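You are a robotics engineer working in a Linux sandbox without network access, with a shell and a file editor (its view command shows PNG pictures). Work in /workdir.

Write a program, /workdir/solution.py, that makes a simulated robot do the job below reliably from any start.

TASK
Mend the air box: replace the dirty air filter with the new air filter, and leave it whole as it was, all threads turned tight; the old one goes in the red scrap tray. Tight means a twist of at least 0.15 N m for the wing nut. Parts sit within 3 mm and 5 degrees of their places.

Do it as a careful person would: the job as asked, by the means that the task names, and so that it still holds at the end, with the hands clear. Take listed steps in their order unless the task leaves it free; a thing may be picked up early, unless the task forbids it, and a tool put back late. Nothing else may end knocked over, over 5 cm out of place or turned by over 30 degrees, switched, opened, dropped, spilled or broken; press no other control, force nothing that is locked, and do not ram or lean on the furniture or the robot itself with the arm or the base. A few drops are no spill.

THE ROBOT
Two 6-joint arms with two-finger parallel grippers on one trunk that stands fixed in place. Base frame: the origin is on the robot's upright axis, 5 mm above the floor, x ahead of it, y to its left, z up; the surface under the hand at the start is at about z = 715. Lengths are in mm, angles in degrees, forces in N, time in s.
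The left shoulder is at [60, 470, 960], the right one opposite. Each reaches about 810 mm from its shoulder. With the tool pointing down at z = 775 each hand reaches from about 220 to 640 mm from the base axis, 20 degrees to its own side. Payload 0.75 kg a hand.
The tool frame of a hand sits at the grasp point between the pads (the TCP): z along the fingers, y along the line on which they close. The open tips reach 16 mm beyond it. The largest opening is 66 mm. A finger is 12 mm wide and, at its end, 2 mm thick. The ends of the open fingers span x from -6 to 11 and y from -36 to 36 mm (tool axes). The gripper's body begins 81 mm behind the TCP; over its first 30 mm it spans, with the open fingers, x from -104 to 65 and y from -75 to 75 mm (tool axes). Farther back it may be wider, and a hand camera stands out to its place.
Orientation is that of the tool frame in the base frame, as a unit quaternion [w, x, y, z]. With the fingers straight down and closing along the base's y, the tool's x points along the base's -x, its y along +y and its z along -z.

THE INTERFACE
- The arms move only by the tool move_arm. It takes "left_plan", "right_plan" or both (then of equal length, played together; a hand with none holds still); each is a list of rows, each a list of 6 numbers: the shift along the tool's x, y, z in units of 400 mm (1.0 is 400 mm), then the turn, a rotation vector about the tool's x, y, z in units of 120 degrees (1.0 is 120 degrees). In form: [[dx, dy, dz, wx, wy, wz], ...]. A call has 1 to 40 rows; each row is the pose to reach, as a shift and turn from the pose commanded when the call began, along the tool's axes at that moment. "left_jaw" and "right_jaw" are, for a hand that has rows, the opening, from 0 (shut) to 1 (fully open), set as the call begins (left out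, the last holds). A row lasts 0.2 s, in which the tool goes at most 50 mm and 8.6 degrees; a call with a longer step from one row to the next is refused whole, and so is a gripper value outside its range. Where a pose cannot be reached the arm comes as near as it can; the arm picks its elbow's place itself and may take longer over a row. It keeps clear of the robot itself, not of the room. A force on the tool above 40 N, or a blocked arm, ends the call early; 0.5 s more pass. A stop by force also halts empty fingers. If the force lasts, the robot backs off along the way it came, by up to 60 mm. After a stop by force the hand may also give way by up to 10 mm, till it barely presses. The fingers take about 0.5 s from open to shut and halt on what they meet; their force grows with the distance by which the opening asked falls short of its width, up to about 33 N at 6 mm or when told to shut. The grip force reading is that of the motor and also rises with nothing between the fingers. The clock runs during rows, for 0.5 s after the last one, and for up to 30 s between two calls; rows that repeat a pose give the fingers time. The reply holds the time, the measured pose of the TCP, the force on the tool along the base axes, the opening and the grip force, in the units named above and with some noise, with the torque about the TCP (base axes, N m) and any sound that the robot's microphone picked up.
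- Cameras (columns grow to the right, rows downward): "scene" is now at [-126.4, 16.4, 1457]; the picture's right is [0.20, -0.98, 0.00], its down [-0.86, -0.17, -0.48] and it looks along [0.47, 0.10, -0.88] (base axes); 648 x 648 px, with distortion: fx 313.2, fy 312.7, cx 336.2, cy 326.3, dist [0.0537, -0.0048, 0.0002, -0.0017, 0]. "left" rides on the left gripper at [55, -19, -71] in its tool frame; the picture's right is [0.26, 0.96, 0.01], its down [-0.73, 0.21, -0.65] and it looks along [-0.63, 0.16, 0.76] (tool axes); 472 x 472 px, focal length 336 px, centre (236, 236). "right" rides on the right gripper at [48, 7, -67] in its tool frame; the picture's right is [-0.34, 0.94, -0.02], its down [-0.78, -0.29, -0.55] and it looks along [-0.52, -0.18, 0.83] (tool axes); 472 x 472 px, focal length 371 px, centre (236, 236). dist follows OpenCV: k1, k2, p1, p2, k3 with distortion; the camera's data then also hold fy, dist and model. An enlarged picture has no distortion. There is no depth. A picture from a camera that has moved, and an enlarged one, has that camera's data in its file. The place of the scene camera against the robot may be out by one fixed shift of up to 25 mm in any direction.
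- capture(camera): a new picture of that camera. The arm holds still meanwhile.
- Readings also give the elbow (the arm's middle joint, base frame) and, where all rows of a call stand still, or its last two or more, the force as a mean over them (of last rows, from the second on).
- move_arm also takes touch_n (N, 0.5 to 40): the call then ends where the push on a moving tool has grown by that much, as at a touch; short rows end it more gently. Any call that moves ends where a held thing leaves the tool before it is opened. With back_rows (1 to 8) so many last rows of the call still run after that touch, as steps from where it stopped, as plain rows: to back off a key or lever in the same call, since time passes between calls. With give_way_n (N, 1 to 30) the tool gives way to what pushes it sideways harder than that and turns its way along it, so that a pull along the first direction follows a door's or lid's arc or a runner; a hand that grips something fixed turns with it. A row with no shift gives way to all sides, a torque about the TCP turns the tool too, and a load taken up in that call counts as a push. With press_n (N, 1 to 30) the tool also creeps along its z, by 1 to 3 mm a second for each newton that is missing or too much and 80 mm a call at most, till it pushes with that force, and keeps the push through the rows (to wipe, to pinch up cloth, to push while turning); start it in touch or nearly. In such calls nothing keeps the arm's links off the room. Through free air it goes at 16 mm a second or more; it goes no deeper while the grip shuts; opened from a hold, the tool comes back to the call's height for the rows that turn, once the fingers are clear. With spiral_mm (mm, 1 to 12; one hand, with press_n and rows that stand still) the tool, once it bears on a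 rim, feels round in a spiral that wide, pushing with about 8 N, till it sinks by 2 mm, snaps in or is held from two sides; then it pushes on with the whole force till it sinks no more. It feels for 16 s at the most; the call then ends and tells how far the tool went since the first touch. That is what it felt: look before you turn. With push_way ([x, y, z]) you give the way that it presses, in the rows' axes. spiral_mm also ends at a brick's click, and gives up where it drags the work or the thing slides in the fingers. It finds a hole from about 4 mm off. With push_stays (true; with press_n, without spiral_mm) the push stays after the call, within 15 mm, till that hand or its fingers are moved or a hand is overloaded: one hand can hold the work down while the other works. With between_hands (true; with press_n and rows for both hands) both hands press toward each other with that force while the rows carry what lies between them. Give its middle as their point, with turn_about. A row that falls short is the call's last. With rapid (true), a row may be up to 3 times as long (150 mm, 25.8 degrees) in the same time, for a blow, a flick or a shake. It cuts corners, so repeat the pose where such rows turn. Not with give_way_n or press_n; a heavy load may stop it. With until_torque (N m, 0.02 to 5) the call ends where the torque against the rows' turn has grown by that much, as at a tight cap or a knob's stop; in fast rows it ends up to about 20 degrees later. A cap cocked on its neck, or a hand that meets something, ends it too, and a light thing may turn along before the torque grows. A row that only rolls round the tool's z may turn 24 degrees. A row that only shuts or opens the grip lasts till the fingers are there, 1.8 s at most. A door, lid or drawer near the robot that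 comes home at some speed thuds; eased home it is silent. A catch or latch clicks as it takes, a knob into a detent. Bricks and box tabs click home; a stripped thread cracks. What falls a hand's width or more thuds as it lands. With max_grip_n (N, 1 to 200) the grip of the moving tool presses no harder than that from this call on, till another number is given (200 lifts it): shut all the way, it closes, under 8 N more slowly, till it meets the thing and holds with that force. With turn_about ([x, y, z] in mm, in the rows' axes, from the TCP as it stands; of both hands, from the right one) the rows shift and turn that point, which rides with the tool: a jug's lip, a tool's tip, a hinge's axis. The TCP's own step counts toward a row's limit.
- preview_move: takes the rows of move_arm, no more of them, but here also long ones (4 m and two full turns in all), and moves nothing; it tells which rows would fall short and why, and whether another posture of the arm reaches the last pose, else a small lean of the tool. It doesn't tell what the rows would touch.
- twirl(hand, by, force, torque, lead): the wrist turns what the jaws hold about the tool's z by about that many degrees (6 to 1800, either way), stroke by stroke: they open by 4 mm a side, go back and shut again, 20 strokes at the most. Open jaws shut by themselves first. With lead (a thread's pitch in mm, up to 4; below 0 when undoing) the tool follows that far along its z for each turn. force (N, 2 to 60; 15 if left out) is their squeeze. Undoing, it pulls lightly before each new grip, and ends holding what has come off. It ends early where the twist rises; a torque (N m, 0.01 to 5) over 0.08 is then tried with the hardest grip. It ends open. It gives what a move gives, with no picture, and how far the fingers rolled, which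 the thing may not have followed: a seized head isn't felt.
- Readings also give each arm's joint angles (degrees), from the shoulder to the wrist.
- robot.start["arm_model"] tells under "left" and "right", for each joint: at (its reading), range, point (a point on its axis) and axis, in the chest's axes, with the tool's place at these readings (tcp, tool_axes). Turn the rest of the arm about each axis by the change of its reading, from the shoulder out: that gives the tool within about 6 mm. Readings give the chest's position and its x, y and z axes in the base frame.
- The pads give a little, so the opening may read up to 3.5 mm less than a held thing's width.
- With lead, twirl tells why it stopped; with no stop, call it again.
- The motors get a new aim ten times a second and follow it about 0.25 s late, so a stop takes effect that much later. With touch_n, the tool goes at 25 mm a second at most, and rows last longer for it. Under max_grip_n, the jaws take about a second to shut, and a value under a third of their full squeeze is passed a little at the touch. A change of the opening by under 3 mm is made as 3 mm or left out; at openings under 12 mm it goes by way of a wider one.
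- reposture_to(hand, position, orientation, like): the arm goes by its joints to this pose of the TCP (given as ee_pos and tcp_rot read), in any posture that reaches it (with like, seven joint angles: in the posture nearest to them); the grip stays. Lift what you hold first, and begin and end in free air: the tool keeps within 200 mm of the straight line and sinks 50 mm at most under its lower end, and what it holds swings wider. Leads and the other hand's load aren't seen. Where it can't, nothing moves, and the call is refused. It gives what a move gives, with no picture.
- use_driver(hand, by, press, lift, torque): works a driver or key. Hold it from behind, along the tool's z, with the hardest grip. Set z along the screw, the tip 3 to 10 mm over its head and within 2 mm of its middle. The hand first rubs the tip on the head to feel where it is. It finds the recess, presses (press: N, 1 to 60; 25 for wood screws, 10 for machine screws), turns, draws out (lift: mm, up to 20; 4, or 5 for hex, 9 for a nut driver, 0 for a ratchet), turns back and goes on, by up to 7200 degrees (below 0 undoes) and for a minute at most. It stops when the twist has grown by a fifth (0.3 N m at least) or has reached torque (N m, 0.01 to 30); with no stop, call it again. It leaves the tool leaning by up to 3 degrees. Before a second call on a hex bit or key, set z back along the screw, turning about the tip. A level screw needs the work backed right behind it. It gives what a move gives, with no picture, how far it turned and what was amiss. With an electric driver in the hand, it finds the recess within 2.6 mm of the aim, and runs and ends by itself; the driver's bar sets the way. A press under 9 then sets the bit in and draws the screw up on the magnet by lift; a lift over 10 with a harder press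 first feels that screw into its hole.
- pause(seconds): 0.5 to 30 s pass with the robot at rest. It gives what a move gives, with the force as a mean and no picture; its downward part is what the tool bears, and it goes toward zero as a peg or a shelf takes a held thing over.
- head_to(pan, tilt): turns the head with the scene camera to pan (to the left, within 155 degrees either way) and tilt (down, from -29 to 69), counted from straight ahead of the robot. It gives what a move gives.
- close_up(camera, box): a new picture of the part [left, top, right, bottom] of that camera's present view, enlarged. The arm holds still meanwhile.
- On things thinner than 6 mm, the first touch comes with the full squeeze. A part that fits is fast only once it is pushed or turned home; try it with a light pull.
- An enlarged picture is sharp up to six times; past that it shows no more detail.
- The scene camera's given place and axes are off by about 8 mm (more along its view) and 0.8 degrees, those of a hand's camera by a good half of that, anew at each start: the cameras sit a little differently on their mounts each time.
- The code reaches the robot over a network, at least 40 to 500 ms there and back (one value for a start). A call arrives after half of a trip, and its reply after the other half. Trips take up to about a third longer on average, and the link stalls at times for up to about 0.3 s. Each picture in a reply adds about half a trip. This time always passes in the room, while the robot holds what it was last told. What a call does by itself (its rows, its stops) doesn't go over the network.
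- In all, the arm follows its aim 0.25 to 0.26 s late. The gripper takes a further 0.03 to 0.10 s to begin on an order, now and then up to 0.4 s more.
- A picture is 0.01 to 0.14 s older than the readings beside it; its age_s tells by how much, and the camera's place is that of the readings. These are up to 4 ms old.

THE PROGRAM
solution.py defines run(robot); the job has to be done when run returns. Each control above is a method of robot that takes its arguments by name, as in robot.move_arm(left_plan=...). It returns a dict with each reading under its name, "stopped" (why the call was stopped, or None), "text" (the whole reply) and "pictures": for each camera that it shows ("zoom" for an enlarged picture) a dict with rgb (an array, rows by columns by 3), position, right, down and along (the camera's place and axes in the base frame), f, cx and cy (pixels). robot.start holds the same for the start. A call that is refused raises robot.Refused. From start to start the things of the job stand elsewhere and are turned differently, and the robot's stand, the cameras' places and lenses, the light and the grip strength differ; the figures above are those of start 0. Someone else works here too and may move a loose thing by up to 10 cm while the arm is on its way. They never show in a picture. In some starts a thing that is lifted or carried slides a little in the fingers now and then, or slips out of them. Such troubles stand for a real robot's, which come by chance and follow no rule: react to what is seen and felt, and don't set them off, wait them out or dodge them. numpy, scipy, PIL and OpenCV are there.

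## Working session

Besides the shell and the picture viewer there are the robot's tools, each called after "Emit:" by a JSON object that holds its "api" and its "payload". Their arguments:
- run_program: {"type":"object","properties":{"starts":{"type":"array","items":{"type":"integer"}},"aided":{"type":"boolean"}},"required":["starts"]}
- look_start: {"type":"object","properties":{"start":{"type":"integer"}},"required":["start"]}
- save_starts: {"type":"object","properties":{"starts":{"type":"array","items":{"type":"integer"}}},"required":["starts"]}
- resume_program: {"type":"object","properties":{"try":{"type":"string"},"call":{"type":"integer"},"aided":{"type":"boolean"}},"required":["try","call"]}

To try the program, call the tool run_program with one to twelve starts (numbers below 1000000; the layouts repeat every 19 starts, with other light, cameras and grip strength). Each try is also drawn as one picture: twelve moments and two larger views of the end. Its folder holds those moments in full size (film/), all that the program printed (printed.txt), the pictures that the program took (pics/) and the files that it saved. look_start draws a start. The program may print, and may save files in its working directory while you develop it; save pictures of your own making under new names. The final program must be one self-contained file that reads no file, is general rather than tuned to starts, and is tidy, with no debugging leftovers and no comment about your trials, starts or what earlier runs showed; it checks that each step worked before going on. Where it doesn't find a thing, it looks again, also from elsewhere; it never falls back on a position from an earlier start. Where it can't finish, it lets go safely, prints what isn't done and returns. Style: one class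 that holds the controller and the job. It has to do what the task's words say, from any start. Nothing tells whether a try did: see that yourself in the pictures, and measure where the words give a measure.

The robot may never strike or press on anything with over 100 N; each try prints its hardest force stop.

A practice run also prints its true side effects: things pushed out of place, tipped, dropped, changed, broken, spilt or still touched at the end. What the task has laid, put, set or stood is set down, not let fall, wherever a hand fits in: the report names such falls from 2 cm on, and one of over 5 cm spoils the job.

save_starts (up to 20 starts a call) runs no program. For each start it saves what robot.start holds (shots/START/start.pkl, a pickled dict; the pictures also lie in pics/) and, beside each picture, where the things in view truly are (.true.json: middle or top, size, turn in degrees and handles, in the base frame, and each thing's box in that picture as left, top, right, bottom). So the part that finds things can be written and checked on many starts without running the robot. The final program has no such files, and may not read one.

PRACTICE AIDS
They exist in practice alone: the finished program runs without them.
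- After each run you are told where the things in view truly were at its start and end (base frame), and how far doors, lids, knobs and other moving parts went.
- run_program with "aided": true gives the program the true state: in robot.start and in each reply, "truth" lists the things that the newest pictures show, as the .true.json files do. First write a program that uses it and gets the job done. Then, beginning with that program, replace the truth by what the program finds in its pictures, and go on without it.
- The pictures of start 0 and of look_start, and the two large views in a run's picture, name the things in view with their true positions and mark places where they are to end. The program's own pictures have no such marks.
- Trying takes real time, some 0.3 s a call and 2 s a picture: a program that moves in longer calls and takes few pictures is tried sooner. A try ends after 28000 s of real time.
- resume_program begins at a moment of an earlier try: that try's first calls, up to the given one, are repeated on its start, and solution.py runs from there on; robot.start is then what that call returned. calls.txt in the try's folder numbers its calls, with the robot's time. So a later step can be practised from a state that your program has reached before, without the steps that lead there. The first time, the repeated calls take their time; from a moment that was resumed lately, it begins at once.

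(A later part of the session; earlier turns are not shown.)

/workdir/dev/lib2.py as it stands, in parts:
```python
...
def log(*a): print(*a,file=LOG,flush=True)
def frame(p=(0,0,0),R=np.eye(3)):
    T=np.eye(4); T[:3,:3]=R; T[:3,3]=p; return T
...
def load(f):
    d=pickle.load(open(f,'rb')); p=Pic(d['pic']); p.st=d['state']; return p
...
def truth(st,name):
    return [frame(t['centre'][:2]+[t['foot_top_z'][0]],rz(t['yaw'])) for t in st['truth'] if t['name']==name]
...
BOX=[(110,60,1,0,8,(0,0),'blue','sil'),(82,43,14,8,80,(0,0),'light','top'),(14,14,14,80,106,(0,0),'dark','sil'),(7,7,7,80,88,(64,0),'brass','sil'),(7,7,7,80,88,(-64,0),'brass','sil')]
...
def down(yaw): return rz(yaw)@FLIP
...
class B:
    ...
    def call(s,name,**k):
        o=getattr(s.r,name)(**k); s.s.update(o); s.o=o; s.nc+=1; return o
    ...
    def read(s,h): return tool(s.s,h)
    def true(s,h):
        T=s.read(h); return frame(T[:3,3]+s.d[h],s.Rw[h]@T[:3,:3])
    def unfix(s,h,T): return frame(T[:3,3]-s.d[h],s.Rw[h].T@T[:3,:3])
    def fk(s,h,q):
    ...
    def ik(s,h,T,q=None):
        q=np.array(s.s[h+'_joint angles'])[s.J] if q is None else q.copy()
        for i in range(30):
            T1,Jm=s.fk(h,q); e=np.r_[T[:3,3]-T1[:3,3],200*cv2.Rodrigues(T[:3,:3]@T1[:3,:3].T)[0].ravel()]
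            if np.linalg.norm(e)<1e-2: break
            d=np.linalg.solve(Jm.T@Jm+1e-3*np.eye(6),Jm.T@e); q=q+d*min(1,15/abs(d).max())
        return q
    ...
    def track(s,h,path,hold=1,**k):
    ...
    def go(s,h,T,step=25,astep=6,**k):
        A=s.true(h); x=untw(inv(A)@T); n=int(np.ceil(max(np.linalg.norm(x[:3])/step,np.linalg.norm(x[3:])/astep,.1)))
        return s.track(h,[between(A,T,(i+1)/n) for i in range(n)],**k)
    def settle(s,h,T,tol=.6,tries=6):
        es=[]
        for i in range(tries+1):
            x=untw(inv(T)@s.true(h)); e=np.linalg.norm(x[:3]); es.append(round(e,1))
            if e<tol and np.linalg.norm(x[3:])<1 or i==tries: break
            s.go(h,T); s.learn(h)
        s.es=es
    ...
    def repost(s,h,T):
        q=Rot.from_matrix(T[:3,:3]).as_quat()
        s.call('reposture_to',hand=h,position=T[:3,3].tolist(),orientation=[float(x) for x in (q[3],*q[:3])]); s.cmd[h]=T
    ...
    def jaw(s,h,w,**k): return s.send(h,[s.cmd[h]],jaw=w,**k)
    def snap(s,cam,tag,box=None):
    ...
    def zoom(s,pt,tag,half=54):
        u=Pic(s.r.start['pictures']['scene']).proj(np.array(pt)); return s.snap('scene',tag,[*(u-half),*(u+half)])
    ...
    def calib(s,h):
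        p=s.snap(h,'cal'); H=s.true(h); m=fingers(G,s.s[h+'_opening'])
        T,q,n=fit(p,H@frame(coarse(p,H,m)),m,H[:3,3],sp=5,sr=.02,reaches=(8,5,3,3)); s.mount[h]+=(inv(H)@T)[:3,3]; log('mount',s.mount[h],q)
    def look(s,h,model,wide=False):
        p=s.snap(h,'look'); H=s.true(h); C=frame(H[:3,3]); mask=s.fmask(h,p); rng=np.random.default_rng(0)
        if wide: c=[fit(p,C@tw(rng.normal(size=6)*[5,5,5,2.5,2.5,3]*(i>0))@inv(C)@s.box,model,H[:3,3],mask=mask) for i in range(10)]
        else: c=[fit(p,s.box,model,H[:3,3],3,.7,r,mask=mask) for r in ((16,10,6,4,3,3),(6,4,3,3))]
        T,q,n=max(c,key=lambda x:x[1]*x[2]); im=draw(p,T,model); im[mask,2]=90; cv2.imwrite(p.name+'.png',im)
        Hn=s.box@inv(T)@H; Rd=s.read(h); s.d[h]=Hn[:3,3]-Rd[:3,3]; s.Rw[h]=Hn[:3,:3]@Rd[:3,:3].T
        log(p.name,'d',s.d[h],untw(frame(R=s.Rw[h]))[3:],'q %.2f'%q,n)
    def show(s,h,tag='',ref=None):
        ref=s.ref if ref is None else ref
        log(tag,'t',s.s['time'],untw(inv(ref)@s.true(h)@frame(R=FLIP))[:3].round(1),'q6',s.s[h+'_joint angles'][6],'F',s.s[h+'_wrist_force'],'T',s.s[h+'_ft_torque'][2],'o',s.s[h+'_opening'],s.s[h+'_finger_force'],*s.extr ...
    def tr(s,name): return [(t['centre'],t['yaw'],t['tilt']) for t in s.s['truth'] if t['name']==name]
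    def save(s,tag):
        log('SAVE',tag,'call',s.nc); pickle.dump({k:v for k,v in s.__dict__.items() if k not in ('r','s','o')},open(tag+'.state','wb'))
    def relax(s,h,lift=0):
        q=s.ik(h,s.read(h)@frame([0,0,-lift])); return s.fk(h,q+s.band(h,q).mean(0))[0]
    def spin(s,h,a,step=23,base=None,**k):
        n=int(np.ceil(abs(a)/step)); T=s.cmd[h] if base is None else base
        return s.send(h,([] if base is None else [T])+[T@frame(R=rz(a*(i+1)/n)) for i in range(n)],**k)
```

View /workdir/dev/m1.png

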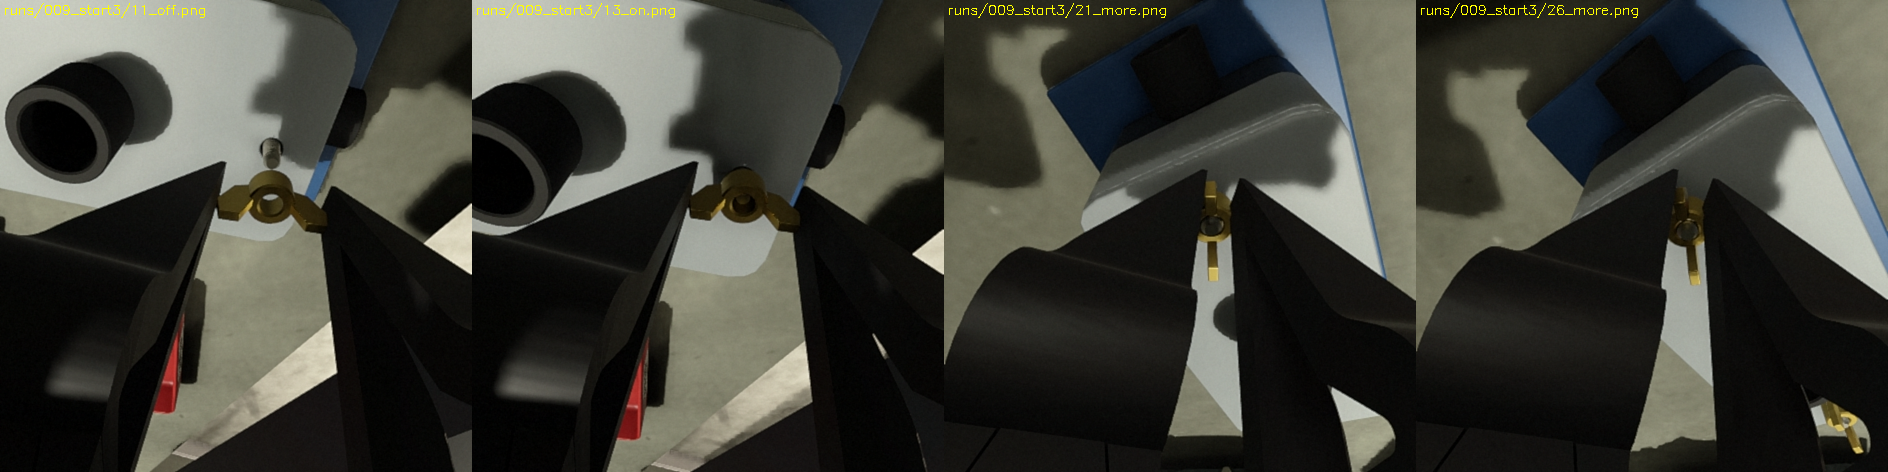

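```bash
cd /workdir; ls; ls dev; cat dev/lib2.py
```

```text
dev
pics
runs
shots
solution.py
start0
lib0.py
lib1.py
lib2.py
m1.png
m2.png
mont.py
t1.py
t2.py
t3.py
t4.py
t5.py
vis0.py
import numpy as np, cv2, pickle
from scipy.spatial.transform import Rotation as Rot
np.set_printoptions(precision=2,suppress=True,linewidth=200)
LOG=open('log.txt','w')
def log(*a): print(*a,file=LOG,flush=True)
def frame(p=(0,0,0),R=np.eye(3)):
    T=np.eye(4); T[:3,:3]=R; T[:3,3]=p; return T
def rz(a): return Rot.from_euler('z',a,degrees=True).as_matrix()
def ap(T,P): return np.asarray(P)@T[:3,:3].T+T[:3,3]
def tw(x): return frame(x[:3],Rot.from_rotvec(x[3:6],degrees=True).as_matrix())
def untw(T): return np.r_[T[:3,3],Rot.from_matrix(T[:3,:3]).as_rotvec(degrees=True)]
inv=np.linalg.inv
class Pic:
    def __init__(s,p):
        s.rgb=p['rgb']; s.f=p['f']; s.c=np.array([p['cx'],p['cy']])-0.5
        s.T=frame(p['position'],Rot.from_matrix(np.array([p['right'],p['down'],p['along']]).T).as_matrix())
        im=cv2.GaussianBlur(s.rgb.astype(np.float32),(0,0),1.0); r,g,b=im.transpose(2,0,1); t=r+g+b
        s.cue=dict(light=np.log(t+40),dark=-np.log(t+40),blue=3*(b-r)/(t+30),brass=2*(r+g-2*b)/(t+30),red=2*(r-g)/(t+30))
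    def proj(s,P):
        Q=ap(inv(s.T),P); return Q[...,:2]/Q[...,2:]*s.f+s.c
    def ray(s,uv):
        uv=np.asarray(uv,float); d=np.concatenate([(uv-s.c)/s.f,np.ones(uv.shape[:-1]+(1,))],-1); return d@s.T[:3,:3].T
    def hit(s,uv,z,T=np.eye(4)):
        o=ap(inv(T),s.T[:3,3]); d=s.ray(uv)@T[:3,:3]; return o+d*((z-o[2])/d[...,2:])
def load(f):
    d=pickle.load(open(f,'rb')); p=Pic(d['pic']); p.st=d['state']; return p
def tool(st,h):
    q=st[h+'_tcp_rot']; return frame(st[h+'_ee_pos'],Rot.from_quat(list(q[1:])+[q[0]]).as_matrix())
def truth(st,name):
    return [frame(t['centre'][:2]+[t['foot_top_z'][0]],rz(t['yaw'])) for t in st['truth'] if t['name']==name]
def outline(a,b,r,step=3,c=(0,0)):
    P=[];N=[]
    for k,(sx,sy) in enumerate(((1,1),(-1,1),(-1,-1),(1,-1))):
        n=max(1,int(round(r*np.pi/2/step))); t=(k+(np.arange(n)+.5)/n)*np.pi/2; nn=np.c_[np.cos(t),np.sin(t)]
        cc=np.array([sx*(a-r),sy*(b-r)]); P.append(cc+r*nn); N.append(nn)
        e=np.round([np.cos((k+1)*np.pi/2),np.sin((k+1)*np.pi/2)]); L=2*((a if k%2==0 else b)-r); n=int(L/step)
        if n: P.append(cc+r*e+np.outer((np.arange(n)+.5)/n*L,[-e[1],e[0]])); N.append(np.tile(e,(n,1)))
    return np.vstack(P)+c,np.vstack(N)
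def sdf(P,a,b,r,c):
    q=np.abs(P[...,:2]-c)-[a-r,b-r]; return np.linalg.norm(np.maximum(q,0),axis=-1)+np.minimum(q.max(-1),0)-r
# prism: (a,b,r,z0,z1,c,cue,mode)
def edges(prisms,eye):
    if callable(prisms): return prisms(eye)
    out=[]
    for i,(a,b,r,z0,z1,c,cue,mode) in enumerate(prisms):
        if not cue: continue
        P,N=outline(a,b,r,min(3,max(a,b)/8),c); front=((eye[:2]-P)*N).sum(1)>0
        z=np.where(front&(mode=='sil'),z0,z1); P=np.c_[P,z]; N=np.c_[N,0*z]; keep=np.ones(len(P),bool)
        for j,(a2,b2,r2,y0,y1,c2,_,_) in enumerate(prisms):
            if j==i: continue
            for zz in np.linspace(y0,y1,8):
                Q=P+(eye-P)*((zz-P[:,2:])/(eye[2]-P[:,2:])); keep&=~((zz>P[:,2]+.5)&(sdf(Q,a2,b2,r2,c2)<1.5))
        out.append((P[keep],np.cross([0,0,1],N[keep]),N[keep],cue))
    return out
def measure(pic,T,prisms,reach,mask=None):
    eye=ap(inv(T),pic.T[:3,3]); res=[]
    for P,Tn,N,cue in edges(prisms,eye):
        if not len(P): continue
        uv=pic.proj(ap(T,P)); t=pic.proj(ap(T,P+0.1*Tn))-uv; t/=np.linalg.norm(t,axis=1)[:,None]
        n=np.c_[t[:,1],-t[:,0]]; n*=np.sign(((pic.proj(ap(T,P+.1*N))-uv)*n).sum(1))[:,None]
        ok=((uv>3)&(uv<pic.rgb.shape[0]-4)).all(1)&(ap(inv(pic.T)@T,P)[:,2]>10)
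        if mask is not None: ok[ok]&=~mask[uv[ok,1].astype(int),uv[ok,0].astype(int)]
        if not ok.any(): continue
        P,uv,n,t=P[ok],uv[ok],n[ok],t[ok]; o=np.arange(-reach-2,reach+3)
        pr=0
        for k in (-2,0,2):
            S=(uv[:,None]+n[:,None]*o[None,:,None]+k*t[:,None]).astype(np.float32)
            pr=pr+cv2.remap(pic.cue[cue],S[...,0],S[...,1],cv2.INTER_LINEAR,borderMode=cv2.BORDER_REPLICATE)/3
        g=pr[:,:-2]-pr[:,2:]; m=g[:,1:-1]; pk=(m>=g[:,:-2])&(m>g[:,2:])
        sc=np.where(pk,np.minimum(m,0.25)*np.exp(-.5*(o[2:-2]/reach)**2),0); k=sc.argmax(1); i=np.arange(len(k))
        a,b,c=g[i,k],g[i,k+1],g[i,k+2]; off=o[2:-2][k]+np.clip(.5*(a-c)/np.minimum(a-2*b+c,-1e-6),-1,1)
        w=np.clip((sc[i,k]-0.02)/0.06,0,1)
        res.append((P,uv+n*off[:,None],n,w))
    return [np.concatenate(x) for x in zip(*res)]
def fit(pic,T0,prisms,pivot,sp=10,sr=5,reaches=(40,30,20,12,8,5,3,3),mask=None):
    x=np.zeros(6); C=frame(pivot)
    pose=lambda x:C@tw(x)@inv(C)@T0
    for reach in reaches:
        P,uv,n,w=measure(pic,pose(x),prisms,reach,mask)
        f=lambda x:((pic.proj(ap(pose(x),P))-uv)*n).sum(1)
        for it in range(5):
            r=f(x); J=np.array([(f(x+1e-3*e)-r)/1e-3 for e in np.eye(6)]).T; sg=max(reach/(2+it),0.7)
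            W=w/(1+(r/sg)**2)**2/sg**2; L=np.diag([sp**-2.]*3+[sr**-2.]*3)
            x=x-np.linalg.solve(J.T@(J*W[:,None])+L,J.T@(W*r)+L@x)
    r=f(x); return pose(x),((abs(r)<1.5)*(w>.3)).mean(),len(r)
def draw(pic,T,prisms,k=1,gamma=0.6,im=None,col=(0,255,0)):
    if im is None: im=cv2.resize((255*(pic.rgb[...,::-1]/255.)**gamma).astype(np.uint8),None,fx=k,fy=k,interpolation=cv2.INTER_CUBIC)
    for P,Tn,N,cue in edges(prisms,ap(inv(T),pic.T[:3,3])):
        for u in (pic.proj(ap(T,P))+.5)*k-.5:
            if abs(u).max()<5000: cv2.circle(im,tuple(np.round(u*16).astype(int)),12,col,-1,cv2.LINE_AA,4)
    return im
BOX=[(110,60,1,0,8,(0,0),'blue','sil'),(82,43,14,8,80,(0,0),'light','top'),(14,14,14,80,106,(0,0),'dark','sil'),(7,7,7,80,88,(64,0),'brass','sil'),(7,7,7,80,88,(-64,0),'brass','sil')]
def fingers(g,w=66):
    xa,xb,y0,t0,s1,s2,sy,si=g
    def f(eye):
        out=[]
        for s in (1,-1):
            for A,B,N,n in (((xa+1,y0,16),(xb-1,y0,16),(0,0,1),10),((xa-s1*1,y0+si,15),(xa-s1*24,y0+si*24,-8),(-1,0,0),14),((xb+s2*1,y0+t0+sy*1,15),(xb+s2*24,y0+t0+sy*24,-8),(0,1,0),14)):
                m=np.array([1,s,1]); A=(np.array(A)+[0,w/2,0])*m; B=(np.array(B)+[0,w/2,0])*m
                out.append((np.linspace(A,B,n),np.tile(B-A,(n,1))/np.linalg.norm(B-A),np.tile(np.array(N)*m,(n,1)),'dark'))
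        return [tuple(np.vstack([o[i] for o in out]) for i in range(3))+('dark',)]
    return f
def coarse(p,H,model):
    P,Tn,N,_=model(None)[0]; best=[]
    S=np.array(np.meshgrid(*[np.arange(-9,9.1,1.)]*3)).reshape(3,-1).T
    uv=p.proj(ap(H,P[None]+S[:,None])); u0=p.proj(ap(H,P)); t=p.proj(ap(H,P+.1*Tn))-u0; t/=np.linalg.norm(t,axis=1)[:,None]
    n=np.c_[t[:,1],-t[:,0]]; n*=np.sign(((p.proj(ap(H,P+.1*N))-u0)*n).sum(1))[:,None]
    sm=lambda U:cv2.remap(p.cue['dark'],U[...,0].astype(np.float32),U[...,1].astype(np.float32),cv2.INTER_LINEAR,borderMode=cv2.BORDER_REPLICATE)
    sc=np.clip(sm(uv-3*n)-sm(uv+3*n),-.2,.6).mean(1); return S[sc.argmax()]
G=[0.3,10,0,1.5,.33,.22,.41,.08]
FLIP=np.diag([-1.,1,-1])
def down(yaw): return rz(yaw)@FLIP
def between(A,B,t):
    w=Rot.from_matrix(B[:3,:3]@A[:3,:3].T).as_rotvec()
    return frame(A[:3,3]+(B[:3,3]-A[:3,3])*t,Rot.from_rotvec(w*t).as_matrix()@A[:3,:3])
class B:
    J=[0,1,3,4,5,6]
    def __init__(s,robot):
        s.r=robot; s.s=dict(robot.start); s.n=0; s.nc=0; s.am=robot.start.get('arm_model'); s.o=s.s; H=('left','right')
        s.cmd={h:tool(s.s,h) for h in H}; s.bias={h:np.zeros((2,6)) for h in H}
        s.Rw={h:np.eye(3) for h in H}; s.d={h:np.zeros(3) for h in H}; s.mount={h:np.zeros(3) for h in H}
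    def call(s,name,**k):
        o=getattr(s.r,name)(**k); s.s.update(o); s.o=o; s.nc+=1; return o
    def extra(s):
        return [l for l in s.o['text'].split('\n') if not l.startswith(('time','left_','right_','chest','head pan','taken')) and 'joints allow' not in l]
    def read(s,h): return tool(s.s,h)
    def true(s,h):
        T=s.read(h); return frame(T[:3,3]+s.d[h],s.Rw[h]@T[:3,:3])
    def unfix(s,h,T): return frame(T[:3,3]-s.d[h],s.Rw[h].T@T[:3,:3])
    def fk(s,h,q):
        m=s.am[h]; R=np.eye(3); t=np.array([0,0,960.]); ax=[];pt=[]
        for j,a in zip(s.J,q):
            u=np.array(m['axis'][j]); u/=np.linalg.norm(u); c=np.array(m['point'][j])
            ax.append(R@u); pt.append(R@c+t)
            M=cv2.Rodrigues(u*np.radians(a-m['at'][j]))[0]
            t=t+R@(c-M@c); R=R@M
        p=R@m['tcp']+t; T=R@Rot.from_matrix(np.array(m['tool_axes']).T).as_matrix(); ax=np.array(ax)
        return frame(p,T),np.c_[np.cross(ax,p-np.array(pt)),ax*200].T*np.pi/180
    def ik(s,h,T,q=None):
        q=np.array(s.s[h+'_joint angles'])[s.J] if q is None else q.copy()
        for i in range(30):
            T1,Jm=s.fk(h,q); e=np.r_[T[:3,3]-T1[:3,3],200*cv2.Rodrigues(T[:3,:3]@T1[:3,:3].T)[0].ravel()]
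            if np.linalg.norm(e)<1e-2: break
            d=np.linalg.solve(Jm.T@Jm+1e-3*np.eye(6),Jm.T@e); q=q+d*min(1,15/abs(d).max())
        return q
    def band(s,h,q):
        u=np.sin(np.radians(q[1]+11.3)); v=np.sin(np.radians(q[1]+q[2]))-1
        return np.array([[-.13,-1.59-1.67*u-.72*v,-.8,-.15,-.24,-.17],[.13,.07-.41*u-.12*v,.03,.16,.28,.13]])+s.bias[h]
    def send(s,h,poses,jaw=None,**k):
        rows=[(untw(inv(s.cmd[h])@T)/[400,400,400,120,120,120]).tolist() for T in poses]
        a={h+'_plan':rows}
        if jaw is not None: a[h+'_jaw']=jaw/66
        o=s.call('move_arm',**a,**k)
        s.cmd[h]=s.read(h) if o['stopped'] else poses[-1]
        return o
    def track(s,h,path,hold=1,**k):
        q=s.ik(h,s.read(h)); qs=[q]
        for T in path: qs.append(s.ik(h,s.unfix(h,T),qs[-1]))
        dead=np.array([.02,.025,.04,.06,.06,.1]); poses=[]; at=q.copy(); first=None
        for q in qs[1:]:
            lo,hi=s.band(h,q); d=q-at; mv=abs(d)>dead; at=np.where(mv,q,at)
            if first is None: way=np.where(abs(qs[-1]-qs[0])>dead,np.sign(qs[-1]-qs[0]),0)
            way=np.where(mv,np.sign(d),way); lag=(lo+hi)/2+way*(hi-lo)/2
            if first is None: first=1; poses.append(s.fk(h,qs[0]+lag)[0])
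            poses.append(s.fk(h,q+lag)[0])
        poses+=[poses[-1]]*hold
        while poses:
            o=s.send(h,poses[:40],**k); poses=poses[40:]
            if o['stopped']: break
        s.err=qs[-1]-s.ik(h,s.read(h)); s.way=way
        return o
    def go(s,h,T,step=25,astep=6,**k):
        A=s.true(h); x=untw(inv(A)@T); n=int(np.ceil(max(np.linalg.norm(x[:3])/step,np.linalg.norm(x[3:])/astep,.1)))
        return s.track(h,[between(A,T,(i+1)/n) for i in range(n)],**k)
    def settle(s,h,T,tol=.6,tries=6):
        es=[]
        for i in range(tries+1):
            x=untw(inv(T)@s.true(h)); e=np.linalg.norm(x[:3]); es.append(round(e,1))
            if e<tol and np.linalg.norm(x[3:])<1 or i==tries: break
            s.go(h,T); s.learn(h)
        s.es=es
    def learn(s,h):
        e=np.clip(s.err,-.6,.6); s.bias[h]+=e*np.array([np.where(s.way<0,.45,.2),np.where(s.way>0,.45,.2)])
    def repost(s,h,T):
        q=Rot.from_matrix(T[:3,:3]).as_quat()
        s.call('reposture_to',hand=h,position=T[:3,3].tolist(),orientation=[float(x) for x in (q[3],*q[:3])]); s.cmd[h]=T
    def roll(s,h,T,a,dz=0,astep=7.5,**k):
        n=int(np.ceil(abs(a)/astep))
        return s.track(h,[T@frame([0,0,dz*(i+1)/n],rz(a*(i+1)/n)) for i in range(n)],**k)
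    def jaw(s,h,w,**k): return s.send(h,[s.cmd[h]],jaw=w,**k)
    def snap(s,cam,tag,box=None):
        o=s.call('capture',camera=cam) if box is None else s.call('close_up',camera=cam,box=[int(x) for x in box])
        p=dict(list(o['pictures'].values())[0] if box is not None else o['pictures'][cam]); P=Pic(p)
        if cam!='scene':
            P.T=s.true(cam)@frame(-s.mount[cam])@inv(s.read(cam))@P.T
            p.update(position=P.T[:3,3],right=P.T[:3,0],down=P.T[:3,1],along=P.T[:3,2])
        P.name=f'{s.n:02d}_{tag}'; cv2.imwrite(P.name+'.png',p['rgb'][...,::-1])
        st={k:v for k,v in s.s.items() if k!='pictures'}; st['tool']=s.true(cam) if cam!='scene' else None; st['box']=getattr(s,'box',None)
        pickle.dump(dict(pic=p,cam=cam,state=st),open(P.name+'.pkl','wb'))
        s.n+=1
        return P
    def zoom(s,pt,tag,half=54):
        u=Pic(s.r.start['pictures']['scene']).proj(np.array(pt)); return s.snap('scene',tag,[*(u-half),*(u+half)])
    def fmask(s,h,p):
        m=np.zeros(p.rgb.shape[:2],np.uint8); w=s.s[h+'_opening']/2
        for sg in (1,-1):
            P=[[x,sg*(w+y),z] for z,xs,ys in ((17,(-1,11),(-.5,3)),(-40,(-20,24),(-.5,30))) for x in xs for y in ys]+[[-30,sg*(w+y),-62] for y in (-.5,60)]
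            cv2.fillConvexPoly(m,cv2.convexHull(p.proj(ap(s.true(h),P)).astype(np.int32)),1)
        return cv2.dilate(m,np.ones((9,9)))>0
    def calib(s,h):
        p=s.snap(h,'cal'); H=s.true(h); m=fingers(G,s.s[h+'_opening'])
        T,q,n=fit(p,H@frame(coarse(p,H,m)),m,H[:3,3],sp=5,sr=.02,reaches=(8,5,3,3)); s.mount[h]+=(inv(H)@T)[:3,3]; log('mount',s.mount[h],q)
    def look(s,h,model,wide=False):
        p=s.snap(h,'look'); H=s.true(h); C=frame(H[:3,3]); mask=s.fmask(h,p); rng=np.random.default_rng(0)
        if wide: c=[fit(p,C@tw(rng.normal(size=6)*[5,5,5,2.5,2.5,3]*(i>0))@inv(C)@s.box,model,H[:3,3],mask=mask) for i in range(10)]
        else: c=[fit(p,s.box,model,H[:3,3],3,.7,r,mask=mask) for r in ((16,10,6,4,3,3),(6,4,3,3))]
        T,q,n=max(c,key=lambda x:x[1]*x[2]); im=draw(p,T,model); im[mask,2]=90; cv2.imwrite(p.name+'.png',im)
        Hn=s.box@inv(T)@H; Rd=s.read(h); s.d[h]=Hn[:3,3]-Rd[:3,3]; s.Rw[h]=Hn[:3,:3]@Rd[:3,:3].T
        log(p.name,'d',s.d[h],untw(frame(R=s.Rw[h]))[3:],'q %.2f'%q,n)
    def show(s,h,tag='',ref=None):
        ref=s.ref if ref is None else ref
        log(tag,'t',s.s['time'],untw(inv(ref)@s.true(h)@frame(R=FLIP))[:3].round(1),'q6',s.s[h+'_joint angles'][6],'F',s.s[h+'_wrist_force'],'T',s.s[h+'_ft_torque'][2],'o',s.s[h+'_opening'],s.s[h+'_finger_force'],*s.extra(),'settle',*getattr(s,'es',[])); s.es=[]
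    def tr(s,name): return [(t['centre'],t['yaw'],t['tilt']) for t in s.s['truth'] if t['name']==name]
    def save(s,tag):
        log('SAVE',tag,'call',s.nc); pickle.dump({k:v for k,v in s.__dict__.items() if k not in ('r','s','o')},open(tag+'.state','wb'))
    def relax(s,h,lift=0):
        q=s.ik(h,s.read(h)@frame([0,0,-lift])); return s.fk(h,q+s.band(h,q).mean(0))[0]
    def spin(s,h,a,step=23,base=None,**k):
        n=int(np.ceil(abs(a)/step)); T=s.cmd[h] if base is None else base
        return s.send(h,([] if base is None else [T])+[T@frame(R=rz(a*(i+1)/n)) for i in range(n)],**k)
```

```bash
cd /workdir; diff dev/lib2.py solution.py; ls runs 2>/dev/null | head -30; ls -d */
```

```text
230a231,278
> def run(robot):
>     b=B(robot); h='left'; b.box=truth(b.s,'black air box')[0]; M=BOX[:3]; Z=b.box[2,3]
>     b.repost('right',frame([250,-500,1050],down(0)))
>     for k,(sx,park) in enumerate(((64,[290,235]),(-64,[335,255]))):
>         N=b.ref=b.box@frame([sx,0,80])
>         at=lambda z,y=0,x=0:N@frame([0,0,z],down(180+y))@frame([-x,0,0])
>         if k==0: b.repost(h,at(100)); b.calib(h); b.look(h,BOX,True)
>         else: b.go(h,at(80,-90)); b.look(h,M)
>         b.go(h,at(50,-90)); b.settle(h,at(40,-90)); b.look(h,M)
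>         b.go(h,at(19,-90),step=5,jaw=42); b.settle(h,at(19,-90)); b.look(h,M)
>         if k==0:
>             b.settle(h,at(19,-90,4.5)); b.jaw(h,0); b.show(h,'grip'); b.snap(h,'deep')
>             for i in range(10):
>                 b.spin(h,1.5); b.show(h,'more'); b.snap(h,'more'); log(b.tr('wing nut'))
>                 if b.s[h+'_ft_torque'][2]>.45: break
>             b.jaw(h,42)
>         z=19
>         for i in range(14):
>             b.settle(h,at(z,-90),tol=1.2); b.jaw(h,0)
>             b.spin(h,-180,base=b.relax(h)); z+=.5
>             if i%4==0 or i>10: b.snap(h,'turned'); b.show(h,f"{i} {b.tr('wing nut')}")
>             if i==13: break
>             b.jaw(h,42); b.spin(h,180)
>             if i%4==3: b.look(h,M)
>         b.go(h,at(60,90),step=5); b.go(h,frame(park+[Z+140],down(23+90))); b.go(h,frame(park+[Z+40],down(23+90)),step=10); b.ref=frame(park+[Z])
>         for z in (30,26,22,18,14):
>             b.go(h,frame(park+[Z+z],down(23+90)),step=2); b.show(h,z)
>             if b.true(h)[2,3]-Z-z>2.5: break
>         b.jaw(h,42); b.go(h,frame(park+[Z+50],down(23+90)),step=5); b.snap(h,'parked'); log(b.tr('wing nut')); b.go(h,frame(park+[Z+160],down(23+90)))
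>     N=b.ref=b.box@frame([0,0,80])
>     b.go(h,at(70,0),jaw=66); b.look(h,M); b.settle(h,at(50,0)); b.look(h,M); b.go(h,at(20,0,4.5),step=5); b.settle(h,at(20,0,4.5)); b.jaw(h,0); b.show(h,'grip'); b.snap(h,'cover')
>     for z in (30,50,90): b.go(h,at(z,0,4.5),step=4); b.show(h,z)
>     b.snap(h,'cover'); log(b.tr('grey air box cover')); b.zoom(N[:3,3],'cover')
>     b.settle(h,at(90,0,4.5)); b.show(h); log(b.bias[h])
>     park=[330,-10]; b.ref=frame(park+[Z]); b.go(h,frame(park+[Z+170],down(23))); b.go(h,frame(park+[Z+80],down(23)),step=10)
>     for z in (70,66,62,58,54,50):
>         b.go(h,frame(park+[Z+z],down(23)),step=2); b.show(h,z)
>         if b.true(h)[2,3]-Z-z>2.5: break
>     b.jaw(h,66); b.go(h,frame(park+[Z+170],down(23)),step=10); b.ref=N
>     b.go(h,at(120,0,-40)); b.snap(h,'open'); b.go(h,at(50,0)); b.snap(h,'open'); log([t for t in b.s['truth'] if 'dirty' in t['name']])
>     b.go(h,at(-18,0),step=5); b.settle(h,at(-18,0)); b.snap(h,'old'); b.jaw(h,0); b.show(h,'grip')
>     for z in (-10,0,50): b.go(h,at(z,0),step=4); b.show(h,z)
>     b.snap(h,'old'); park=[309,381]; b.ref=frame(park+[Z]); b.go(h,at(80,0)); b.go(h,frame(park+[Z+160],down(90))); b.go(h,frame(park+[Z+80],down(90)),step=10)
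>     for z in (66,62,58,54,50,46,42):
>         b.go(h,frame(park+[Z+z],down(90)),step=2); b.show(h,z)
>         if b.true(h)[2,3]-Z-z>2.5: break
>     b.jaw(h,66); b.go(h,frame(park+[Z+170],down(90)),step=10); b.zoom(N[:3,3],'empty',45); b.zoom(park+[Z+20],'tray',45)
>     b.go(h,at(120,0,-40)); b.snap(h,'empty'); b.go(h,at(50,0)); b.snap(h,'empty'); b.go(h,at(60,90)); b.snap(h,'empty'); b.go(h,at(100,-90,-40)); b.snap(h,'empty')
002_start0
004_start0
004_start3
004_start8
005_start7
006_start6
006_start7
007_start13
007_start7
008_start3
009_start3
010_start3
dev/
pics/
runs/
shots/
start0/
```

```bash
cd /workdir/runs/010_start3; ls; cut -c1-260 log.txt | tail -40; tail -5 calls.txt; cat printed.txt | tail -20
```

```text
00_cal.pkl
00_cal.png
01_look.pkl
01_look.png
02_look.pkl
02_look.png
03_look.pkl
03_look.png
04_deep.pkl
04_deep.png
05_more.pkl
05_more.png
06_more.pkl
06_more.png
07_more.pkl
07_more.png
08_more.pkl
08_more.png
09_more.pkl
09_more.png
10_more.pkl
10_more.png
11_more.pkl
11_more.png
12_more.pkl
12_more.png
13_more.pkl
13_more.png
14_more.pkl
14_more.png
15_turned.pkl
15_turned.png
16_look.pkl
16_look.png
17_turned.pkl
17_turned.png
18_look.pkl
18_look.png
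19_turned.pkl
19_turned.png
20_turned.pkl
20_turned.png
21_look.pkl
21_look.png
22_turned.pkl
22_turned.png
23_turned.pkl
23_turned.png
24_parked.pkl
24_parked.png
25_look.pkl
25_look.png
calls.txt
film
film.png
log.txt
pics
printed.txt
solution.py
mount [-7.19  1.56  7.22] 0.9315068493150684
01_look d [-1.56 -2.29  2.45] [-2.95  0.73  3.53] q 0.77 336
02_look d [-3.07 -3.39  2.11] [-2.83  1.57  3.91] q 0.83 121
03_look d [-2.96 -3.36  2.32] [-2.83  1.53  4.04] q 0.66 87
grip t 32.3 [ 1.2  5.5 21.2] q6 -15.4 F [0.4, 0.4, -0.6] T -0.02 o 29.6 26.1 settle 4.5 0.7 0.6 1.3 1.1 1.0 2.3
more t 33.7 [ 1.3  5.6 21.2] q6 -16.3 F [-4.0, 2.0, -1.4] T 0.13 o 29.6 26.2 settle
[([445.0, 172.0, 803.0], -157.0, 0), ([326.0, 123.0, 803.0], -158.0, 0)]
more t 35.1 [ 1.4  5.5 21.2] q6 -17.8 F [-3.6, 1.4, -1.2] T 0.12 o 29.6 26.4 settle
[([445.0, 172.0, 803.0], -157.0, 0), ([326.0, 123.0, 803.0], -160.0, 0)]
more t 36.5 [ 1.4  5.5 21.2] q6 -19.2 F [-3.1, 1.5, -1.6] T 0.14 o 29.6 26.2 settle
[([445.0, 172.0, 803.0], -157.0, 0), ([326.0, 123.0, 803.0], -161.0, 0)]
more t 38.0 [ 1.6  5.6 21.2] q6 -20.7 F [-4.6, 3.5, -0.9] T 0.13 o 29.6 25.5 settle
[([445.0, 172.0, 803.0], -157.0, 0), ([326.0, 123.0, 803.0], -162.0, 0)]
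more t 39.4 [ 1.7  5.6 21.2] q6 -21.6 F [-1.2, 0.6, -2.5] T 0.3 o 29.6 26.0 settle
[([445.0, 172.0, 803.0], -157.0, 0), ([327.0, 123.0, 803.0], -163.0, 0)]
more t 40.8 [ 1.7  5.5 21.2] q6 -22.9 F [-2.1, 1.1, -2.2] T 0.3 o 29.6 26.2 settle
[([445.0, 172.0, 803.0], -157.0, 0), ([327.0, 123.0, 803.0], -165.0, 0)]
more t 42.2 [ 2.   5.1 21.3] q6 -25.0 F [-4.1, 3.2, -2.2] T 0.22 o 29.6 26.1 settle
[([445.0, 172.0, 803.0], -157.0, 0), ([327.0, 123.0, 803.0], -167.0, 0)]
more t 43.7 [ 2.   5.1 21.3] q6 -25.8 F [-2.7, 0.0, -2.5] T 0.3 o 29.6 25.9 settle
[([445.0, 172.0, 803.0], -157.0, 0), ([327.0, 123.0, 803.0], -167.0, 0)]
more t 45.3 [ 2.1  5.1 21.4] q6 -27.5 F [-1.7, -2.0, -0.8] T 0.36 o 29.6 25.9 settle
[([445.0, 172.0, 803.0], -157.0, 0), ([327.0, 123.0, 803.0], -168.0, 0)]
more t 46.7 [ 2.3  5.2 21.3] q6 -28.7 F [-1.1, 0.1, -1.1] T 0.37 o 29.6 26.1 settle
[([445.0, 172.0, 803.0], -157.0, 0), ([327.0, 123.0, 803.0], -169.0, 0)]
0 [([444.0, 173.0, 803.0], -159.0, 0), ([325.0, 127.0, 803.0], -78.0, 0)] t 53.9 [ 1.9  3.1 19.4] q6 163.9 F [5.5, -6.2, 0.5] T 0.02 o 8.6 25.8 settle 6.5 0.7
16_look d [-2.87 -4.01  2.16] [-2.9   1.56  4.31] q 0.64 86
4 [([445.0, 172.0, 803.0], -158.0, 0), ([326.0, 124.0, 805.0], -91.0, 0)] t 91.7 [ 1.2  2.1 20.6] q6 163.4 F [5.1, -8.5, 0.7] T -0.02 o 11.8 25.8 settle 1.6 1.2 0.9
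18_look d [-3.31 -4.28  2.05] [-3.1   1.65  4.34] q 0.66 89
8 [([445.0, 172.0, 803.0], -158.0, 0), ([327.0, 124.0, 807.0], -92.0, 0)] t 127.1 [ 1.2  1.4 24. ] q6 163.4 F [1.9, -4.5, -0.2] T -0.07 o 11.8 25.7 settle 1.2
11 [([445.0, 172.0, 803.0], -158.0, 0), ([327.0, 124.0, 809.0], 88.0, 0)] t 152.2 [ 1.   1.3 24.2] q6 163.3 F [3.7, -6.3, 1.0] T -0.04 o 11.8 26.0 settle 1.1
21_look d [-3.26 -4.33  2.09] [-3.12  1.65  4.35] q 0.67 89
12 [([445.0, 172.0, 803.0], -158.0, 0), ([327.0, 124.0, 810.0], -90.0, 1)] t 163.4 [ 1.2  2.  25.7] q6 163.3 F [2.3, -3.5, 0.2] T 0.02 o 11.8 26.1 settle 1.9 1.2 1.0
13 [([445.0, 172.0, 803.0], -158.0, 0), ([327.0, 124.0, 810.0], 90.0, 2)] t 171.5 [ 1.1  1.9 26.2] q6 163.9 F [0.1, -1.6, -0.4] T -0.03 o 11.8 26.1 settle 0.6
30 t 182.5 [ 1.7 -1.5 30.9] q6 161.6 F [0.9, -1.1, 4.3] T 0.08 o 11.8 25.9 settle
26 t 184.3 [ 1.6 -0.7 26.8] q6 161.3 F [-1.5, 0.5, 5.6] T 0.0 o 11.8 26.2 settle
22 t 186.1 [ 2.2 -1.9 22.7] q6 161.4 F [-3.8, 4.0, 6.0] T 0.06 o 11.8 26.4 settle
18 t 187.9 [ 2.2 -2.  20.6] q6 161.5 F [-3.3, 3.7, 10.5] T -0.03 o 11.8 26.1 settle
[([445.0, 172.0, 803.0], -158.0, 0), ([294.0, 238.0, 723.0], 91.0, 0)]
25_look d [-2.27 -1.22  1.89] [-1.93  1.16  4.46] q 1.00 34
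126 191.7 s move_arm
127 191.9 s capture
128 194.3 s move_arm
129 196.1 s move_arm
130 196.4 s capture
  File "solution.py", line 239, in run
    b.go(h,at(50,-90)); b.settle(h,at(40,-90)); b.look(h,M)
    ~~~~^^^^^^^^^^^^^^
  File "solution.py", line 174, in go
    return s.track(h,[between(A,T,(i+1)/n) for i in range(n)],**k)
           ~~~~~~~^^^^^^^^^^^^^^^^^^^^^^^^^^^^^^^^^^^^^^^^^^^^^^^^
  File "solution.py", line 168, in track
    o=s.send(h,poses[:40],**k); poses=poses[40:]
  File "solution.py", line 153, in send
    o=s.call('move_arm',**a,**k)
  File "solution.py", line 123, in call
    o=getattr(s.r,name)(**k); s.s.update(o); s.o=o; s.nc+=1; return o
           ~~~~~~~~~~~~^^
Refused: row 1 steps farther than a row can; nothing moved
```

View /workdir/start0/pics/000_scene.png

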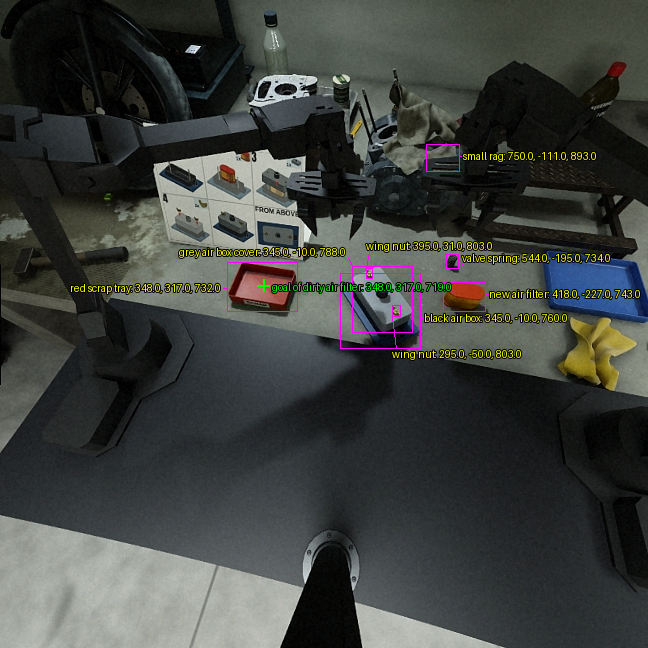

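```bash
cd /workdir; python3 - <<'E'
import re
s=open('dev/lib2.py').read()
old=s[s.index("    def go(s,h,T"):s.index("    def settle")]
new='''    def go(s,h,T,step=25,astep=6,**k):
        A=s.true(h); q0=s.ik(h,s.read(h)); q1=s.ik(h,s.unfix(h,T)); q1[5]=(q1[5]+180)%360-180
        n=int(np.ceil(max(np.linalg.norm(T[:3,3]-A[:3,3])/step,(abs(q1-q0)[[0,5]].sum())/astep,.1)))
        return s.track(h,[frame(A[:3,3]+(T[:3,3]-A[:3,3])*(i+1)/n,s.Rw[h]@s.fk(h,q0+(q1-q0)*(i+1)/n)[0][:3,:3]) for i in range(n)],**k)
'''
open('dev/lib2.py','w').write(s.replace(old,new))
E
cat dev/lib2.py > solution.py; cat >> solution.py <<'E'
def run(robot):
    st=pickle.load(open('/workdir/shots/3/start.pkl','rb')); robot.start['arm_model']=st['arm_model']; robot.start['pictures']=st['pictures']
    b=B(robot); h='left'; b.call('capture',camera='scene'); b.box=truth(b.s,'black air box')[0]; M=BOX[:3]; Z=b.box[2,3]
    for k,(sx,park) in enumerate(((-64,[335,255]),)):
        N=b.ref=b.box@frame([sx,0,80])
        at=lambda z,y=0,x=0:N@frame([0,0,z],down(180+y))@frame([-x,0,0])
        b.repost(h,at(100)); b.jaw(h,66); b.calib(h); b.look(h,BOX,True)
        b.go(h,at(50,-90)); b.settle(h,at(40,-90)); b.look(h,M)
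        b.go(h,at(19,-90),step=5,jaw=42); b.settle(h,at(19,-90)); b.look(h,M)
        z=20
        for i in range(14):
            b.settle(h,at(z,-90),tol=1.2); b.jaw(h,0)
            b.spin(h,-180,base=b.relax(h)); z+=.5
            if i%4==0 or i>10: b.snap(h,'turned'); b.show(h,f"{i} {b.tr('wing nut')}")
            if i==13: break
            b.jaw(h,42); b.spin(h,180)
            if i%4==3: b.look(h,M)
        b.go(h,at(60,90),step=5); b.go(h,frame(park+[Z+140],down(23+90))); b.go(h,frame(park+[Z+40],down(23+90)),step=10); b.ref=frame(park+[Z])
        for z in (30,26,22,18,14):
            b.go(h,frame(park+[Z+z],down(23+90)),step=2); b.show(h,z)
            if b.true(h)[2,3]-Z-z>2.5: break
        b.jaw(h,42); b.go(h,frame(park+[Z+50],down(23+90)),step=5); b.snap(h,'parked'); log(b.tr('wing nut')); b.go(h,frame(park+[Z+160],down(23+90)))
    N=b.ref=b.box@frame([0,0,80])
    b.go(h,at(70,0),jaw=66); b.save('nutsoff'); b.look(h,M); b.settle(h,at(50,0)); b.look(h,M); b.go(h,at(20,0,4.5),step=5); b.settle(h,at(20,0,4.5)); b.jaw(h,0); b.show(h,'grip'); b.snap(h,'cover')
    for z in (30,50,90): b.go(h,at(z,0,4.5),step=4); b.show(h,z)
    b.snap(h,'cover'); log(b.tr('grey air box cover')); b.zoom(N[:3,3],'cover')
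    b.settle(h,at(90,0,4.5)); b.show(h); log(b.bias[h])
    park=[330,-10]; b.ref=frame(park+[Z]); b.go(h,frame(park+[Z+170],down(23))); b.go(h,frame(park+[Z+80],down(23)),step=10)
    for z in (70,66,62,58,54,50):
        b.go(h,frame(park+[Z+z],down(23)),step=2); b.show(h,z)
        if b.true(h)[2,3]-Z-z>2.5: break
    b.jaw(h,66); b.go(h,frame(park+[Z+170],down(23)),step=10); b.ref=N
    b.go(h,at(120,0,-40)); b.save('open'); b.snap(h,'open'); b.go(h,at(50,0)); b.snap(h,'open'); log([t for t in b.s['truth'] if 'dirty' in t['name']])
    b.go(h,at(-18,0),step=5); b.settle(h,at(-18,0)); b.snap(h,'old'); b.jaw(h,0); b.show(h,'grip')
    for z in (-10,0,50): b.go(h,at(z,0),step=4); b.show(h,z)
    b.snap(h,'old'); park=[309,381]; b.ref=frame(park+[Z]); b.go(h,at(80,0)); b.go(h,frame(park+[Z+160],down(90))); b.go(h,frame(park+[Z+80],down(90)),step=10)
    for z in (66,62,58,54,50,46,42):
        b.go(h,frame(park+[Z+z],down(90)),step=2); b.show(h,z)
        if b.true(h)[2,3]-Z-z>2.5: break
    b.jaw(h,66); b.go(h,frame(park+[Z+170],down(90)),step=10); b.zoom(N[:3,3],'empty',45); b.zoom(park+[Z+20],'tray',45)
    b.go(h,at(120,0,-40)); b.snap(h,'empty'); b.go(h,at(50,0)); b.snap(h,'empty'); b.go(h,at(60,90)); b.snap(h,'empty'); b.go(h,at(100,-90,-40)); b.snap(h,'empty')
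E
```

```text
(no output)
```

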